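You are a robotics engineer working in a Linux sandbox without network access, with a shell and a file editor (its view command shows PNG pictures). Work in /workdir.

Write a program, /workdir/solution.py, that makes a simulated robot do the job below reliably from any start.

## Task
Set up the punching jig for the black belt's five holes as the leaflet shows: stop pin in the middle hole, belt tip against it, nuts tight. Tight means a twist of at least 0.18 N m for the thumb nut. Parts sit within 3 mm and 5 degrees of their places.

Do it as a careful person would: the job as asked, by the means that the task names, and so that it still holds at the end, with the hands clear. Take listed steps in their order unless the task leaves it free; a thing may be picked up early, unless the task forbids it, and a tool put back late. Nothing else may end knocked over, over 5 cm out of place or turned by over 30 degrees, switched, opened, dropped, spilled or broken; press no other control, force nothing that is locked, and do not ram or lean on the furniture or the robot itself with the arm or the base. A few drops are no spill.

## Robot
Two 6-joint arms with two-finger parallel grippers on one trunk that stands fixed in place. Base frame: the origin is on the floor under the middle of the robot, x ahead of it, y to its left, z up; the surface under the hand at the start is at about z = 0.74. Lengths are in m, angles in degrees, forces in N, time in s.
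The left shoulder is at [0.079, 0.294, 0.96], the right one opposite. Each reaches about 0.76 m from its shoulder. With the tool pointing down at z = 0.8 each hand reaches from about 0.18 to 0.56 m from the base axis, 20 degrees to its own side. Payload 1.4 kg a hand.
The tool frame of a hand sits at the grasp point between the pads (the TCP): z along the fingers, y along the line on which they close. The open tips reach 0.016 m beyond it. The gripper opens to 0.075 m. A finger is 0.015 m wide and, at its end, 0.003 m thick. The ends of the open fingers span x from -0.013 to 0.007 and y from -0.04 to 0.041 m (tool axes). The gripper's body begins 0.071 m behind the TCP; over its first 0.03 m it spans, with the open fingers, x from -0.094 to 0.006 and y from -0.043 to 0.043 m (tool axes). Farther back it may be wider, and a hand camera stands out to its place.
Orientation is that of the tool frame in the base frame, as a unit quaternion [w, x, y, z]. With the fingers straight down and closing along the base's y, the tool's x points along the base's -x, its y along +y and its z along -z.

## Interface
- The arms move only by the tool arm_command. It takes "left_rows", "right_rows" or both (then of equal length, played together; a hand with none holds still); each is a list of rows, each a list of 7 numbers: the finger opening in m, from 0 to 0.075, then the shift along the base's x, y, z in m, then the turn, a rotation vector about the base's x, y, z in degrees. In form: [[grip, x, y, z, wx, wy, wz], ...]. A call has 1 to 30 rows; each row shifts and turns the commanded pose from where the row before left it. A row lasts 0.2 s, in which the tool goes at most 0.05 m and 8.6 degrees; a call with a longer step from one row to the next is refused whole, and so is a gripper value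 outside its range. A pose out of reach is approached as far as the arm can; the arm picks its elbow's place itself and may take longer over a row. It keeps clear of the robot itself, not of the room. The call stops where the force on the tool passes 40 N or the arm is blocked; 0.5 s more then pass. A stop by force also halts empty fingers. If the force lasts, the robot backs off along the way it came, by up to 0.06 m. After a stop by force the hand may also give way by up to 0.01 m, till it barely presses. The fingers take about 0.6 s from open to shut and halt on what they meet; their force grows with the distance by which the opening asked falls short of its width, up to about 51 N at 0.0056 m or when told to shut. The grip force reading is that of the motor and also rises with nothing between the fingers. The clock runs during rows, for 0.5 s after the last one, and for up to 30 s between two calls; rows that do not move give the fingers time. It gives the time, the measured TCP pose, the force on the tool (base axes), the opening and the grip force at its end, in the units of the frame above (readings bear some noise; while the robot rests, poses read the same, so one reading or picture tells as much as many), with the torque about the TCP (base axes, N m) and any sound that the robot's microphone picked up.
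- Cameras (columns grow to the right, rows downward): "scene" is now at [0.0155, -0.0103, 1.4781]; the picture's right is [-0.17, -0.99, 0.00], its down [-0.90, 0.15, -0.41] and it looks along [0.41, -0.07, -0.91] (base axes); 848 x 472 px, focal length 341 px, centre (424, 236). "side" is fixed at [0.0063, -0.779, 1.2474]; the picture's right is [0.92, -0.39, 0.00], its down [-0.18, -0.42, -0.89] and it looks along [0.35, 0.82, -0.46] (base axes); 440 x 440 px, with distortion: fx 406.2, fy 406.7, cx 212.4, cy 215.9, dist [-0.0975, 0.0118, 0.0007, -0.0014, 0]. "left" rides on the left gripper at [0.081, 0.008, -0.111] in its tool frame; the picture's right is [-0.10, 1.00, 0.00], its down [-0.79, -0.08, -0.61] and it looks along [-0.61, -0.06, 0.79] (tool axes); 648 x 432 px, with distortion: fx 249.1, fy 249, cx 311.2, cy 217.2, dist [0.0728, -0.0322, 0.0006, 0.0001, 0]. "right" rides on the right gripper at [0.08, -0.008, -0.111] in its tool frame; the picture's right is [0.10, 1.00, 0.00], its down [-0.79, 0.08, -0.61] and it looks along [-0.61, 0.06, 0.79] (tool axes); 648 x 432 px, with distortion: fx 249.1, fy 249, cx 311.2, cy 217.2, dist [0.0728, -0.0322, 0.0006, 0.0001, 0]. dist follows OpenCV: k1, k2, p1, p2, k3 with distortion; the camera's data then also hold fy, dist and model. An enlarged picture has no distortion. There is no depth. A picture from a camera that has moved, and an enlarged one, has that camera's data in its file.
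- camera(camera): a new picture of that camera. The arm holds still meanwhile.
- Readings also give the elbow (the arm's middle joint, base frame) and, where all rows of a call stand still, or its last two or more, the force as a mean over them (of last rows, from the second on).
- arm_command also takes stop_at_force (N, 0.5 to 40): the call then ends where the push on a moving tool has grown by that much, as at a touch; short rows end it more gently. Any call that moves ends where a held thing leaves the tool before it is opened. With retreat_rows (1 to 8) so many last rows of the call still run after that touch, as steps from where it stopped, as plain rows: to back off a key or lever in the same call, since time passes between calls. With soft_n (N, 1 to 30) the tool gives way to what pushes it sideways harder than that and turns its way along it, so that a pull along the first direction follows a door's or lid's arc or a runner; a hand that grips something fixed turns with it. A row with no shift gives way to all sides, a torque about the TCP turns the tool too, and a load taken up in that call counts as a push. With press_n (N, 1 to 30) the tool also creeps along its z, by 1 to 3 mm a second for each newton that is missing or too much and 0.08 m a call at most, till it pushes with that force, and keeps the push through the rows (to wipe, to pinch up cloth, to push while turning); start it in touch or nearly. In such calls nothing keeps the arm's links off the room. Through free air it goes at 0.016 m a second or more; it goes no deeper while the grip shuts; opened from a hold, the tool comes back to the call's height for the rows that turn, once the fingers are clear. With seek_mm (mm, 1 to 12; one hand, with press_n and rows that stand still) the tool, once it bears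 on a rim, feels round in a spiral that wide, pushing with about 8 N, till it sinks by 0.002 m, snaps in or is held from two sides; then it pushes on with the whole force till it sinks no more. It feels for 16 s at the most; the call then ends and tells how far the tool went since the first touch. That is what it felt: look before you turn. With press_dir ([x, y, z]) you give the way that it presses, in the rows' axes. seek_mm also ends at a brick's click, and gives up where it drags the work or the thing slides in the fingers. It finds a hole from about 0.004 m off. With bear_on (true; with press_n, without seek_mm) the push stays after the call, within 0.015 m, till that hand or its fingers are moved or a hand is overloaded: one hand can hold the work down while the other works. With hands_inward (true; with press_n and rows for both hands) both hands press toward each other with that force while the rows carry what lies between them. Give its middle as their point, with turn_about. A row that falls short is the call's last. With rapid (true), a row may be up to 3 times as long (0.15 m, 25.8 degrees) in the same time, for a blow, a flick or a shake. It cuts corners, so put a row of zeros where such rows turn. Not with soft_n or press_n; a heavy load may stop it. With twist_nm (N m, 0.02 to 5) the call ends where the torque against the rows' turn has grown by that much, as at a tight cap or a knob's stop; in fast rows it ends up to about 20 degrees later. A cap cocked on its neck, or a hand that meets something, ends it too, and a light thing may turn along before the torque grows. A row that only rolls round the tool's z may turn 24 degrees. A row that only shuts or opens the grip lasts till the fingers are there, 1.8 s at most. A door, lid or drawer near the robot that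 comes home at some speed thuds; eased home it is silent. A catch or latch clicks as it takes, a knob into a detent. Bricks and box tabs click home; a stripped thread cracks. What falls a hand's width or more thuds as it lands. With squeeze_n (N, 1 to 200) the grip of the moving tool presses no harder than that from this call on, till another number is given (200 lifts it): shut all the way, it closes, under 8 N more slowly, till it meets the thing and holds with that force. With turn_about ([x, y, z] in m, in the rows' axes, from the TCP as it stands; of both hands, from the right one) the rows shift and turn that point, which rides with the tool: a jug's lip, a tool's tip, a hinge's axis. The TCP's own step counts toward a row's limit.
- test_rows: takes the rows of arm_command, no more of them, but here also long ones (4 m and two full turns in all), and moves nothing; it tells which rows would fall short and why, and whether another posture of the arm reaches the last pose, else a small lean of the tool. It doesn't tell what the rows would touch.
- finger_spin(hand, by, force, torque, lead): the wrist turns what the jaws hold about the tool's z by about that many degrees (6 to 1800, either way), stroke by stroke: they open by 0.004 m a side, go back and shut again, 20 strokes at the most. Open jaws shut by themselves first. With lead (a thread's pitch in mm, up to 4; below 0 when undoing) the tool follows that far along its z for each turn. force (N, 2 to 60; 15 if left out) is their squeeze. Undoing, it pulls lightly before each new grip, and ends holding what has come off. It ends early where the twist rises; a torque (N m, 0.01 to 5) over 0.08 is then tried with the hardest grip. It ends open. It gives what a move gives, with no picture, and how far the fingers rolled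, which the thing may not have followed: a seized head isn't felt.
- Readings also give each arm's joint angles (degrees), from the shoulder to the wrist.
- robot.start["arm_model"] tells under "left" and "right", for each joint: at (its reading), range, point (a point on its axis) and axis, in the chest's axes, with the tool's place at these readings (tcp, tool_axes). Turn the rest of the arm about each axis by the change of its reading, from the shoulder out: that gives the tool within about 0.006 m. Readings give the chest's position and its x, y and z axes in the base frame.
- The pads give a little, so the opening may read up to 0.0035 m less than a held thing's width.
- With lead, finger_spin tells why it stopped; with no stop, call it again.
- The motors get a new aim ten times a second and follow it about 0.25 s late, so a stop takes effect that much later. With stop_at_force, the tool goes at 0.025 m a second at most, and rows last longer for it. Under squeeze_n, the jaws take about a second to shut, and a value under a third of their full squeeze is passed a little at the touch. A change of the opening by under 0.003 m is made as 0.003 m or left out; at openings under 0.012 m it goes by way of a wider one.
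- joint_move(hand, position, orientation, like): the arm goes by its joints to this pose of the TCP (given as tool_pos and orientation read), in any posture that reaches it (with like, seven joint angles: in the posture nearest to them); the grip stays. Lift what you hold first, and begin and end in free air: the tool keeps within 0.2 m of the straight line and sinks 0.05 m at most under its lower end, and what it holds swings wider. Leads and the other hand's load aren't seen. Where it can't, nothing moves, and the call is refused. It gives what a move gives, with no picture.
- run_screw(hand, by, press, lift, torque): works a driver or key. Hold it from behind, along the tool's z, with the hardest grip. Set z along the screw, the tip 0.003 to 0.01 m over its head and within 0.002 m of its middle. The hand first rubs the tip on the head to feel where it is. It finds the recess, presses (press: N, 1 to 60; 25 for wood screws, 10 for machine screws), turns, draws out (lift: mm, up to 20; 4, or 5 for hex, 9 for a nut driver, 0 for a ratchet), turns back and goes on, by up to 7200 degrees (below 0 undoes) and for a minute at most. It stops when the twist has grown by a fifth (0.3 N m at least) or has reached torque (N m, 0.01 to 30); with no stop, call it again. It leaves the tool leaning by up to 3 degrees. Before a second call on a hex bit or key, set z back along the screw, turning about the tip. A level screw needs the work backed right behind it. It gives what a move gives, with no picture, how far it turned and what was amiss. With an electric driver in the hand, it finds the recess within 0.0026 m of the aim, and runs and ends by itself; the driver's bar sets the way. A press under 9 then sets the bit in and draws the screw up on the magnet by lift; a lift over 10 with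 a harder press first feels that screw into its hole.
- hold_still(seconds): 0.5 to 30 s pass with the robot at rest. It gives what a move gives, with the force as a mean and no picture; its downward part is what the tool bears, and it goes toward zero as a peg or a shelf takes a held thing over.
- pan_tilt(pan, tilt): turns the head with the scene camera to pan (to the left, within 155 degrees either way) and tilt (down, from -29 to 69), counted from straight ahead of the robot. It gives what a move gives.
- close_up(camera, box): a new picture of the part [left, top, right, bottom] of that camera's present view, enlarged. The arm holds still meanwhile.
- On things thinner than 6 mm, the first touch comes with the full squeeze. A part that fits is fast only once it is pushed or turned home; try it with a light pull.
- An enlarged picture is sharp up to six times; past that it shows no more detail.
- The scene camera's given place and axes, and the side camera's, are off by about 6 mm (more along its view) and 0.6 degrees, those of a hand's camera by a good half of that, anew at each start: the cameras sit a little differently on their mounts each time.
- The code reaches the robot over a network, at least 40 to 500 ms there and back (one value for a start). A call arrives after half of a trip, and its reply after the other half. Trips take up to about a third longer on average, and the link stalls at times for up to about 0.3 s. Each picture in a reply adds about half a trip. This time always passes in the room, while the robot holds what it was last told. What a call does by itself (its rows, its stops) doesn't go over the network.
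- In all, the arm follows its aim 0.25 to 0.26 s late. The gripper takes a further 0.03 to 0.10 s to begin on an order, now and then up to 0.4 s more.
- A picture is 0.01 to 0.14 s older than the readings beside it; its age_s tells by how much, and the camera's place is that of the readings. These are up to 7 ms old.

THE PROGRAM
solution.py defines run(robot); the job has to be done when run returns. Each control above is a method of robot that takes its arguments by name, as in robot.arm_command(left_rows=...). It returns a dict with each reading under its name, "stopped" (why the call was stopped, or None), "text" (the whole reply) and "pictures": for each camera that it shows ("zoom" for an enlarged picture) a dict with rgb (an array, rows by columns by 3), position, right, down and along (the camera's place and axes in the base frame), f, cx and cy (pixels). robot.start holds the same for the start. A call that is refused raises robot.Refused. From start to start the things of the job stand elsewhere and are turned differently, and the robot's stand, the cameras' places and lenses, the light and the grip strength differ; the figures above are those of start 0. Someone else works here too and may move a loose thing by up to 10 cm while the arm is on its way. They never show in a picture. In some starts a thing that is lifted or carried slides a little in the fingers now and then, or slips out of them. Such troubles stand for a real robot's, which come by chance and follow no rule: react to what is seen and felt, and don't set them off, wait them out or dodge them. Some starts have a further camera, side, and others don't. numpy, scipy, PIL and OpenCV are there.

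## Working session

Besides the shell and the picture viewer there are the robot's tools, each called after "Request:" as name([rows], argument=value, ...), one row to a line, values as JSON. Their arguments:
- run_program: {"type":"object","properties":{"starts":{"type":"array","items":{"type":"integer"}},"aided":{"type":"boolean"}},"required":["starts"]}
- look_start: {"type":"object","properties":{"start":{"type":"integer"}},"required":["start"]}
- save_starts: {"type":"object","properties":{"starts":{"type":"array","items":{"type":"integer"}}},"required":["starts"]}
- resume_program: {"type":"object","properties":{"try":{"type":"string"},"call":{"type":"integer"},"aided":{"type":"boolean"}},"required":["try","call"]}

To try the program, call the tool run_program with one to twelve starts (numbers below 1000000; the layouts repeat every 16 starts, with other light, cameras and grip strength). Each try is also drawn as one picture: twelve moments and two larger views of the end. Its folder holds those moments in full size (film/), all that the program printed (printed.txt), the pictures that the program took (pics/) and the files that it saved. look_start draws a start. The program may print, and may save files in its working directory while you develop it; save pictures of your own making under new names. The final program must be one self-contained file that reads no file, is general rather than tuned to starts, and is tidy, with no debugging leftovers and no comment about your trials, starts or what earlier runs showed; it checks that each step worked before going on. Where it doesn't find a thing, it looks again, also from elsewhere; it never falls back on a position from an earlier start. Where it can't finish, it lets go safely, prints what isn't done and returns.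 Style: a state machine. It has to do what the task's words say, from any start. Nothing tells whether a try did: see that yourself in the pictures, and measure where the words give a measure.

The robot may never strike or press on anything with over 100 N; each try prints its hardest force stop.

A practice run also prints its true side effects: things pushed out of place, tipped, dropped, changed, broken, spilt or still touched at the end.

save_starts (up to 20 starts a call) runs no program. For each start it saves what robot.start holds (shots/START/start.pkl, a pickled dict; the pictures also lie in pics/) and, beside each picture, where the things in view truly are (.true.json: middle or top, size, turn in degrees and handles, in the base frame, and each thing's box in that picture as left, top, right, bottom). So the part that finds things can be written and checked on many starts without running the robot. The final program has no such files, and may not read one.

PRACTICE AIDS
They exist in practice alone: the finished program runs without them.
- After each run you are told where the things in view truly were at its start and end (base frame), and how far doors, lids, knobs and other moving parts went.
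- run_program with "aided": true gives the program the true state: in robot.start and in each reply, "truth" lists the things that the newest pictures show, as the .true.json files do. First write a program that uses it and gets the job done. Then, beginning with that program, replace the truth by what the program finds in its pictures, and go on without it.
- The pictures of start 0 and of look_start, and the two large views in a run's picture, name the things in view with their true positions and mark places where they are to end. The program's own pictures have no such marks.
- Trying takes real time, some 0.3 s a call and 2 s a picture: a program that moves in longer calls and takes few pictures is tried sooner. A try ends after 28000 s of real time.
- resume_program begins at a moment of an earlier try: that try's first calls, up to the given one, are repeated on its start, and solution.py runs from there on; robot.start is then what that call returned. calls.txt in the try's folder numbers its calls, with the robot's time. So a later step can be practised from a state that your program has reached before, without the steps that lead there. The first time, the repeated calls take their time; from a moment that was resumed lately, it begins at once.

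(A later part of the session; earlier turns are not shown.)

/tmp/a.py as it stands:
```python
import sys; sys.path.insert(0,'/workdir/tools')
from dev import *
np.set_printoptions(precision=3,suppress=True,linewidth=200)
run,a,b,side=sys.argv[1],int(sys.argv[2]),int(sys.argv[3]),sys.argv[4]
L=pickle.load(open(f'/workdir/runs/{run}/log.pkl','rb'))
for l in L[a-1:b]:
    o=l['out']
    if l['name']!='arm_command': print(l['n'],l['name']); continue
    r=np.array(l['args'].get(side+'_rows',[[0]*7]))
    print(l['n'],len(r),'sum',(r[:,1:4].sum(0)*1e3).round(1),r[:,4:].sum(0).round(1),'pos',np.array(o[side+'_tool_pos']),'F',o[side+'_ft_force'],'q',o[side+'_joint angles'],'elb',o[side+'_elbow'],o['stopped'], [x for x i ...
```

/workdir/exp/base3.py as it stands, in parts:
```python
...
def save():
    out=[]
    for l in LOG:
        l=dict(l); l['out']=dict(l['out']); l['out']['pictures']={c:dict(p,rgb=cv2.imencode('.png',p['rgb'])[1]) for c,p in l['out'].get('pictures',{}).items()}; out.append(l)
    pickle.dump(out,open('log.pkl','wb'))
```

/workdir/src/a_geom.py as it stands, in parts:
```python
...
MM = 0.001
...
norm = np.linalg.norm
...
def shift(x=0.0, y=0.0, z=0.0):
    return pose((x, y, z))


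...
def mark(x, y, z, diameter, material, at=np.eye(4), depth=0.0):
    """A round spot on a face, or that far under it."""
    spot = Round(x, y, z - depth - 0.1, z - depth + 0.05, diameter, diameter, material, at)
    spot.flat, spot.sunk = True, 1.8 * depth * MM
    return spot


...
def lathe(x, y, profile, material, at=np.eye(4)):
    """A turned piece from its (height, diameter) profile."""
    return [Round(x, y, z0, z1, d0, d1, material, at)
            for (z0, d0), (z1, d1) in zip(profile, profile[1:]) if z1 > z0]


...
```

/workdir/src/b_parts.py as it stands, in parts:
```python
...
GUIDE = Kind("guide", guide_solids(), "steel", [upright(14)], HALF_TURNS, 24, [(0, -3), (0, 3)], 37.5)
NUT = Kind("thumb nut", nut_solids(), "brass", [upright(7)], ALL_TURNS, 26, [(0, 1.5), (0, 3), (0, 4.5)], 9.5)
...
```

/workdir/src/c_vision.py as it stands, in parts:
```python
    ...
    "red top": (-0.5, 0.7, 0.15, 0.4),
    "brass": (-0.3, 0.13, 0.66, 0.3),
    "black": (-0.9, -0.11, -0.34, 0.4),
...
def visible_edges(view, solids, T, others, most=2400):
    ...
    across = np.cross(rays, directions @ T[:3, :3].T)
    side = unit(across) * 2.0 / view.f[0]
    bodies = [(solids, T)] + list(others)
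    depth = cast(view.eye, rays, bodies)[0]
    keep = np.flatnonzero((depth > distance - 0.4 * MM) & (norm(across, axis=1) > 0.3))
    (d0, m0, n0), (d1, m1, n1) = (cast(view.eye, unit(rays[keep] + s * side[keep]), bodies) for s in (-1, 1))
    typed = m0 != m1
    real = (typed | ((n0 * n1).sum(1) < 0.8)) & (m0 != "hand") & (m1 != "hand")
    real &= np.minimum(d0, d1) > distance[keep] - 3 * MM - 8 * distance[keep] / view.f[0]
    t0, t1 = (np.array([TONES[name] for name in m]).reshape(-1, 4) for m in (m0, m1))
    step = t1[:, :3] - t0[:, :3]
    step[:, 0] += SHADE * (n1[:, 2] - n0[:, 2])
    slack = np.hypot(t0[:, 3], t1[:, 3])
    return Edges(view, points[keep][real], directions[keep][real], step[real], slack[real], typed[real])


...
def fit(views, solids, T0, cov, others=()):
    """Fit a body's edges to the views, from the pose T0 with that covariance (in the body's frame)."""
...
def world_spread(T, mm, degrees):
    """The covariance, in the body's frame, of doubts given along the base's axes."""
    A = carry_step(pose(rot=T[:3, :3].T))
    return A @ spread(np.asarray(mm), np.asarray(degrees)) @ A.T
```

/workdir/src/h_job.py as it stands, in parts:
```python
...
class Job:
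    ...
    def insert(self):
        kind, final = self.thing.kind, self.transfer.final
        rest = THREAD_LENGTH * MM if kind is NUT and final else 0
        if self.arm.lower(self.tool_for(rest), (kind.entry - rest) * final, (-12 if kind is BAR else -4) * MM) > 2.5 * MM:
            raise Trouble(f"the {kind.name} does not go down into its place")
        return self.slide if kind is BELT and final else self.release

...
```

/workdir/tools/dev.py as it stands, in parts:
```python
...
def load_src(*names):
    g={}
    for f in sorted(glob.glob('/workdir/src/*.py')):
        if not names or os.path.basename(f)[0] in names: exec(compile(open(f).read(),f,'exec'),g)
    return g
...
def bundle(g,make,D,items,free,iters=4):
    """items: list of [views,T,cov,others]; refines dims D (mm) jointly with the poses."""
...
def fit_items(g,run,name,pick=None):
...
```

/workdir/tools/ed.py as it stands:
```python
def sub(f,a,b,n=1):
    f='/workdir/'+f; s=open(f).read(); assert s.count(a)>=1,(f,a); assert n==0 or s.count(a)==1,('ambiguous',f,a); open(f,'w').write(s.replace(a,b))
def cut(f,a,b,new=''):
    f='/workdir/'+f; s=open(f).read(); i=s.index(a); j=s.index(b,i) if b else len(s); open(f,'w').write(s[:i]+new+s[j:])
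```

View /tmp/m.png

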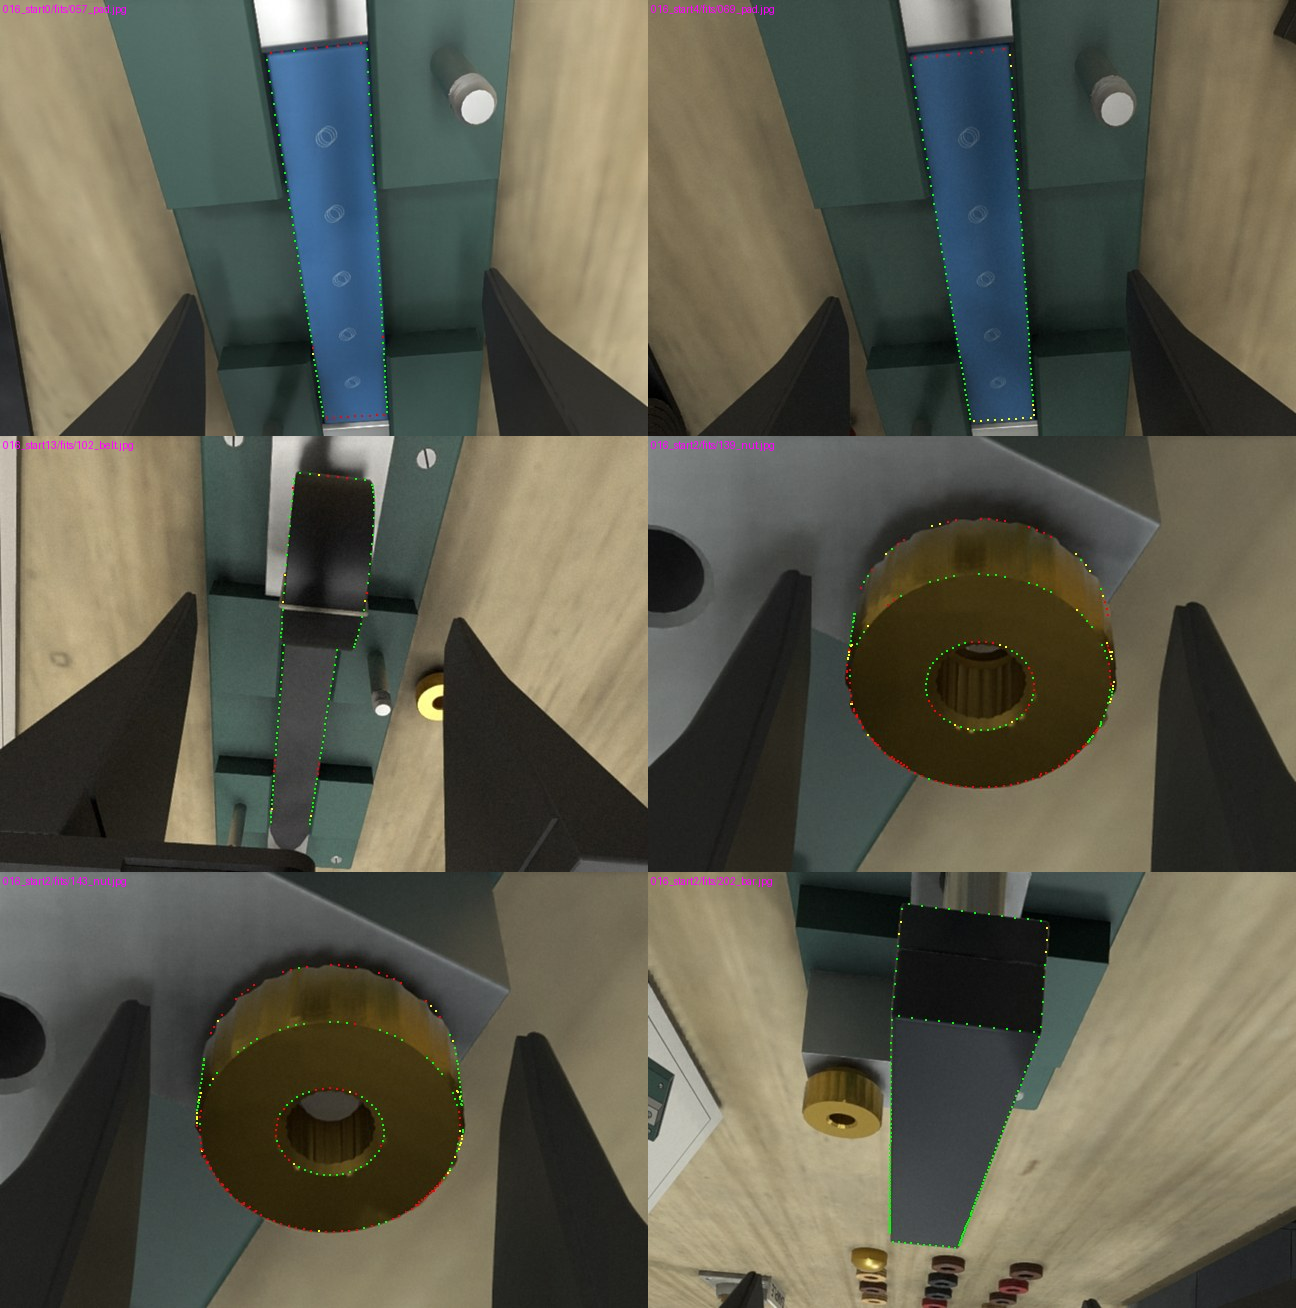

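```bash
cd /workdir && awk '($1>=405 && $1<=436) || ($1>=590 && $1<=604)' runs/016_start2/debug.txt | grep -v "== regrip\|== stroke\|settle" | cut -c1-150 | sed 's/stopped in row/row/' ; echo; N=$(grep "left the tool" runs/016_start13/debug.txt | cut -d' ' -f1); awk -v n=$N '$1>=n-4 && $1<=n+22' runs/016_start13/debug.txt | cut -c1-150; python /tmp/a.py 016_start13 $((N-1)) $N right | cut -c1-300
```

```text
405   fit 124 H nut q0.65 243 [ 0.24 -0.2   0.26  0.11  0.08 -0.  ]
409    grip 0.0241 49.8 None Tz 0.04
413    grip 0.0241 50.1 None Tz -0.01
419    grip 0.0241 49.7 row 15 (right hand): the torque grew by the amount asked; the commanded pose is now the measured one Tz -0.04
419 == tighten thumb nut t=701
420     step [-0.06  0.24  0.  ] short [ 0.14 -0.11 -0.1 ] F [1.8 0.7 0.1] T [0.06 0.13 0.11]
421     step [-0.05  0.24  0.  ] short [ 0.02 -0.19 -0.2 ] F [ 3.7 -0.8 -0.8] T [0.29 0.21 0.15]
422     step [-0.03  0.24  0.  ] short [0.21 0.1  0.32] F [-0.7 -2.3  0.2] T [0.16 0.09 0.16]
423     step [-0.03  0.25  0.  ] short [-0.1   0.14  0.02] F [-0.9 -2.4  0.2] T [ 0.03 -0.05  0.17]
424     step [-0.02  0.25  0.  ] short [-0.05 -0.02  0.07] F [-1.4 -2.9  1.5] T [0.12 0.06 0.26]
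425     step [-0.01  0.25  0.  ] short [0.02 0.15 0.03] F [ 0.1 -2.1 -0.4] T [0.03 0.1  0.28]
426     step [-0.01  0.25  0.  ] short [-0.42  0.69 -0.1 ] F [ 0.6 -1.8  0.9] T [-0.06  0.06  0.29]
427     step [-0.02  0.24  0.  ] short [ 0.23 -0.63 -0.47] F [ 1.3 -1.2  0.2] T [-0.06  0.17  0.28]
428     step [0.01 0.24 0.  ] short [-0.09  0.27  0.22] F [-3.  -4.3  0.2] T [ 0.22 -0.07  0.49]
429     step [0.01 0.24 0.  ] short [ 0.01 -0.06 -0.04] F [-2.7 -4.2  3.2] T [ 0.35 -0.01  0.44]
430     step [-0.01 -0.24  0.  ] short [-0.22  0.28 -0.01] F [-1.4 -0.4  6.1] T [ 0.1  -0.01  0.11]
434   fit 125 H jig q0.76 923 [-0.35  0.42 -0.49  0.13 -0.02 -0.02]
435   fit 126 H nut q0.77 227 [ 0.85  0.28 -0.5   0.11  0.03  0.  ]
435    twist 0.41994440895900464 height -0.0005006572755203997
435 == survey thumb nut t=717
591    grip 0.0241 50.3 row 15 (right hand): the torque grew by the amount asked; the commanded pose is now the measured one Tz -0.01
591 == tighten thumb nut t=1079
592     step [-0.03  0.04  0.  ] short [-0.16  0.78 -0.1 ] F [-1.8  1.4 -1.3] T [-0.21 -0.05  0.1 ]
593     step [-0.06  0.04  0.  ] short [-0.25 -0.16 -0.14] F [ 1.1  1.1 -0.7] T [-0.17 -0.02  0.22]
594     step [-0.05  0.03  0.  ] short [ 0.12 -0.06  0.1 ] F [ 0.4  0.3 -1.1] T [-0.24 -0.01  0.29]
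595     step [-0.05  0.04  0.  ] short [-0.06  0.14 -0.03] F [ 1.4  1.6 -0.4] T [-0.06  0.02  0.29]
596     step [-0.05  0.04  0.  ] short [ 0.09  0.29 -0.15] F [-4.   0.8 -2.1] T [-0.28 -0.05  0.36]
597     step [-0.06  0.04  0.  ] short [-0.29  0.08 -0.11] F [-2.3  0.4 -2.7] T [-0.29 -0.09  0.42]
598     step [ 0.06 -0.03  0.  ] short [ 0.28 -0.79  0.18] F [-2.3  0.  -3.6] T [-0.04 -0.11  0.13]
602   fit 146 H jig q0.78 790 [-0.7  -0.45 -0.47 -0.05 -0.    0.02]
603   fit 147 H nut q0.75 273 [ 0.12  0.05 -0.21 -0.37  0.28 -0.  ]
603    twist 0.3018749670182194 height -0.0001914972735603815
603 == survey thumb nut t=1091

199     step [-0.28 -0.28 -5.  ] short [1.08 0.52 0.19] F [ 0.7 -0.8 -0.5] T [ 0.01  0.01 -0.02]
200     step [ 0.26  0.04 -5.  ] short [0.51 0.46 0.2 ] F [-0.3 -0.6  1.4] T [-0.01 -0.01  0.  ]
201     step [ 0.36  0.21 -1.51] short [0.24 0.42 0.75] F [-0.1 -0.6  0.4] T [-0.05 -0.04 -0.01]
201   lower -> 0.3 off [-0.79 -0.73  0.25]
203    TROUBLE the right arm was stopped: stopped in row 5 (right hand): the held thing left the tool; the commanded pose is now the measured one
203 == recover belt t=284
206 == survey belt t=288
208   settle 0 calls, left [ 0.28 -0.74 -0.41  0.27 -0.14 -0.15]
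211   fit 89 S nut q0.00 0 [0. 0. 0. 0. 0. 0.]
212   fit 91 S belt q0.89 233 [ 1.16 -0.64 -2.31  0.04 -0.09 -0.89]
213   fit 92 S belt q0.17 235 [ 5.77  0.39  0.42  0.01 -0.07  0.99]
214   fit 93 S nut q0.78 183 [ 0.53 -0.18  0.06  0.02  0.01 -0.  ]
214 == plan belt t=295
216    plan right tilt -0 pinch [97.5  0.  10. ] open 0.039 final True [ 26.  16. 135.  29.  -0.  48.] [14. 47. 78. 55. -0. 76.]
216 == approach belt t=295
218   settle 1 calls, left [ 1.46 -0.99 -0.31  0.15 -0.13 -0.24]
219   fit 94 H belt q0.97 109 [-1.5   1.39  1.31 -0.12 -0.03  0.17]
223   settle 4 calls, left [0.59 0.08 0.23 0.   0.06 0.  ]
224   fit 95 H belt q0.69 123 [-0.07  0.18  0.62 -0.14 -0.04 -0.06]
224   settle 0 calls, left [ 0.42  0.29  0.84  0.    0.06 -0.05]
224 == grasp belt t=314
225     step [ 0.17  0.12 -5.  ] short [ 0.04  0.42 -1.61] F [-0.1 -0.6  0.9] T [-0.05  0.02 -0.01]
202 2 sum [0. 0. 0.] [0. 0. 0.] pos [ 0.291 -0.227  0.789] F [-1.9, -1.5, -0.2] q [25.3, 18.6, 0.0, 131.4, 32.4, 89.6, -49.9] elb [0.154, -0.255, 1.21] None []
203 5 sum [ 0.2  0.  40. ] [ 0. -0. -0.] pos [ 0.291 -0.227  0.829] F [-2.5, -0.3, -0.6] q [25.1, 12.3, 0.0, 128.0, 42.3, 89.6, -49.9] elb [0.129, -0.2681, 1.2179] stopped in row 5 (right hand): the held thing left the tool; the commanded pose is now the measured one []
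```

```bash
cd /workdir && awk '$1>=604 && $1<=700' runs/016_start2/debug.txt | grep "fit\|==\|plan" | cut -c1-130 | head -32; F=$(ls runs/016_start2/fits/*punch.jpg | head -7); python - $F <<'E'
import sys
from PIL import Image
ims=[Image.open(f) for f in sys.argv[1:]]
ims=[i.crop((i.width-648,0,i.width,432)) for i in ims]
M=Image.new('RGB',(1296,432*3))
for k,i in enumerate(ims[:6]): M.paste(i,(k%2*648,k//2*432))
M.save('/tmp/m.png')
E
```

```text
608 == plan thumb nut t=1099
610    plan right tilt -10 pinch [ 0.  0. 20.] open 0.024 final True [-21.  47.  79.  58.   9. -69.] [ 16.  30. 104.  46.  10. -91
610 == approach punch t=1099
613   fit 149 H punch q0.96 150 [-1.65  0.06  1.95 -0.12 -0.1  -0.  ]
618   fit 150 H punch q0.95 208 [-0.27  0.2   0.3  -0.13  0.05 -0.  ]
618 == grasp punch t=1115
627   fit 151 H punch q0.69 210 [-0.    0.47 -0.8  -0.29 -0.32  0.  ]
627 == carry punch t=1125
630 == align punch t=1132
632   fit 152 H jig q0.76 1318 [-0.17  1.   -0.38  0.03  0.04  0.06]
632   fit 153 H punch q0.89 231 [-0.12  0.09  0.26 -0.09  0.12  0.  ]
636   fit 154 H jig q0.78 1270 [ 0.15 -0.12  0.2  -0.02  0.01 -0.09]
636   fit 155 H punch q0.93 223 [ 0.01 -0.01 -0.11  0.05  0.01 -0.  ]
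636 == insert punch t=1136
650 == release punch t=1152
653 == check punch t=1156
654   fit 156 H jig q0.74 745 [ 0.06  0.32 -0.02  0.01 -0.04  0.01]
655   fit 157 H punch q0.93 165 [-0.47  0.57  1.31 -0.32 -0.42  0.  ]
655 == plan punch t=1156
657    plan right tilt -0 pinch [ 0.  0. 20.] open 0.024 final True [-22.  46.  79.  55.  -0. -68.] [ 17.  28. 105.  47.  -0. -92.
657 == approach punch t=1156
660   fit 158 H punch q0.92 218 [-0.53  0.77  2.36 -0.26 -0.13 -0.  ]
663   fit 159 H punch q0.88 243 [-0.18  0.46 -0.13 -0.1  -0.14 -0.  ]
663 == grasp punch t=1168
671   fit 160 H punch q0.83 227 [-0.02 -0.78 -0.41 -0.63 -0.29  0.  ]
671 == carry punch t=1176
674 == align punch t=1184
676   fit 161 H jig q0.76 1417 [ 0.56 -0.27  0.27 -0.17 -0.21 -0.04]
676   fit 162 H punch q0.77 323 [-0.01 -0.16 -0.16 -0.09  0.1   0.  ]
679   fit 163 H jig q0.76 1338 [-0.55  1.04 -0.43 -0.02 -0.02  0.01]
679   fit 164 H punch q0.86 308 [-0.03  0.05 -0.02  0.09  0.06 -0.  ]
679 == insert punch t=1187
```

View /tmp/m.png

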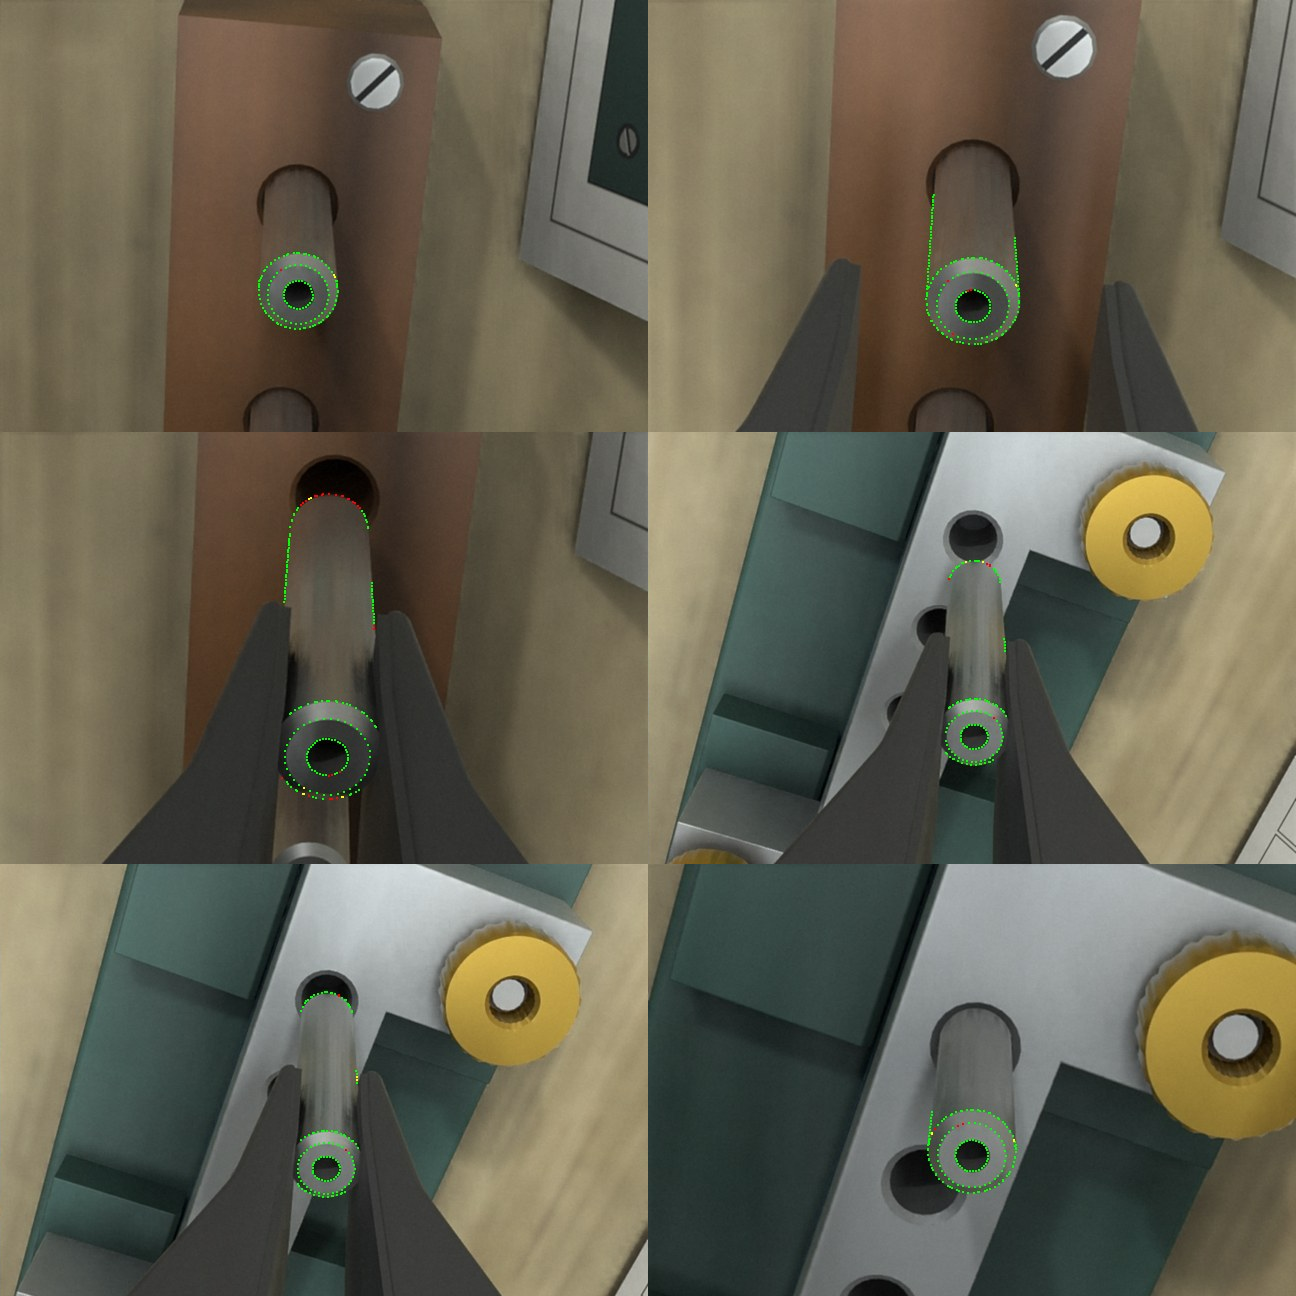

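```bash
cd /workdir && python - <<'E'
import sys; sys.path.insert(0,'/workdir/tools')
from ed import *
sub('src/c_vision.py',"distance[keep] - 3 * MM - 8 * distance[keep] / view.f[0]","distance[keep] - (3 * MM + 8 * distance[keep] / view.f[0]) / norm(across[keep], axis=1)")
sub('src/c_vision.py','"brass": (-0.3, 0.13, 0.66, 0.3)','"brass": (-0.4, 0.13, 0.66, 0.5)')
E
cat > /tmp/p.py <<'E'
import sys; sys.path.insert(0,'/workdir/tools')
from dev import *
g=load_src(); globals().update(g)
np.set_printoptions(precision=2,suppress=True,linewidth=200)
print({(x['name'],x['tilt']) for f in glob.glob('/workdir/shots/*/pics/*.true.json') for x in json.load(open(f))['things'] if x['name'] in('drive punch','thumb nut','striking bar','punch guide','punching pad','stop pin','pointed belt blank')})
run='016_start2'
F={f['n']:f for f in pickle.load(open(f'/workdir/runs/{run}/fits.pkl','rb'))}
items=fit_items(g,run,'punch')
J=[f for f in F.values() if f['name']=='jig'][-2]['T0']
sel=[]
for it in items:
    z=F[it[5]]['T0'][2,3]; 
    if abs(F[it[5]]['cov'][2,2]-4e-6)<1e-7:
        T=it[1].copy(); eye=it[0][0].eye; r=T[:3,3]+[0,0,.036]-eye; T[:3,3]+=r*(0.7993-T[2,3])/r[2]
        it[3].append((GUIDE.solids,J@shift(z=.0381))); sel.append([it[0],T,world_spread(T,(1,1,0.01),(.3,.3,.01)),it[3]])
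print(len(sel))
def make(D): return (lathe(0,0,[(-36,5),(-28,D['d']),(36-D['c'],D['d'])],'rod')+lathe(0,0,[(36-D['c'],D['d']),(36,D['t'])],'steel')+[mark(0,0,36,D['b'],'hole')])
bundle(g,make,dict(d=10,c=1.3,t=7.7,b=3.7),sel,['d','c','t','b'],3)
out=[]
for views,T,cov,others,_,n in fit_items(g,run,'nut'):
    out.append('%d:%.2f>%.2f'%(n,F[n]['fit'][2],fit(views,NUT.solids,F[n]['T0'],cov,others).quality))
print(*out)
E
python /tmp/p.py
```

```text
{('striking bar', 0), ('stop pin', 0), ('thumb nut', 0), ('stop pin', 90), ('drive punch', 0), ('punching pad', 0), ('punch guide', 0), ('pointed belt blank', 0)}
5
0 [0.87 0.55] [0.82 0.44] {'d': 10.1, 'c': 1.29, 't': 7.65, 'b': 3.85}
1 [0.91 0.29] [0.88 0.24] {'d': 10.11, 'c': 1.29, 't': 7.65, 'b': 3.85}
2 [0.91 0.27] [0.88 0.24] {'d': 10.11, 'c': 1.28, 't': 7.65, 'b': 3.85}
16:0.77>0.78 17:0.79>0.79 18:0.78>0.78 43:0.75>0.76 44:0.78>0.78 45:0.78>0.78 61:0.75>0.76 62:0.77>0.77 63:0.78>0.79 78:0.76>0.77 79:0.78>0.78 80:0.78>0.78 94:0.77>0.77 95:0.77>0.77 96:0.77>0.78 109:0.76>0.77 110:0.78>0.78 111:0.78>0.78 112:0.79>0.82 113:0.58>0.69 114:0.56>0.73 116:0.78>0.81 118:0.80>0.84 120:0.73>0.75 122:0.69>0.71 123:0.67>0.70 124:0.65>0.69 126:0.77>0.80 129:0.81>0.83 130:0.66>0.70 131:0.70>0.82 133:0.67>0.80 135:0.74>0.84 137:0.70>0.73 139:0.39>0.63 142:0.46>0.66 143:0.44>0.64 147:0.75>0.76
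```

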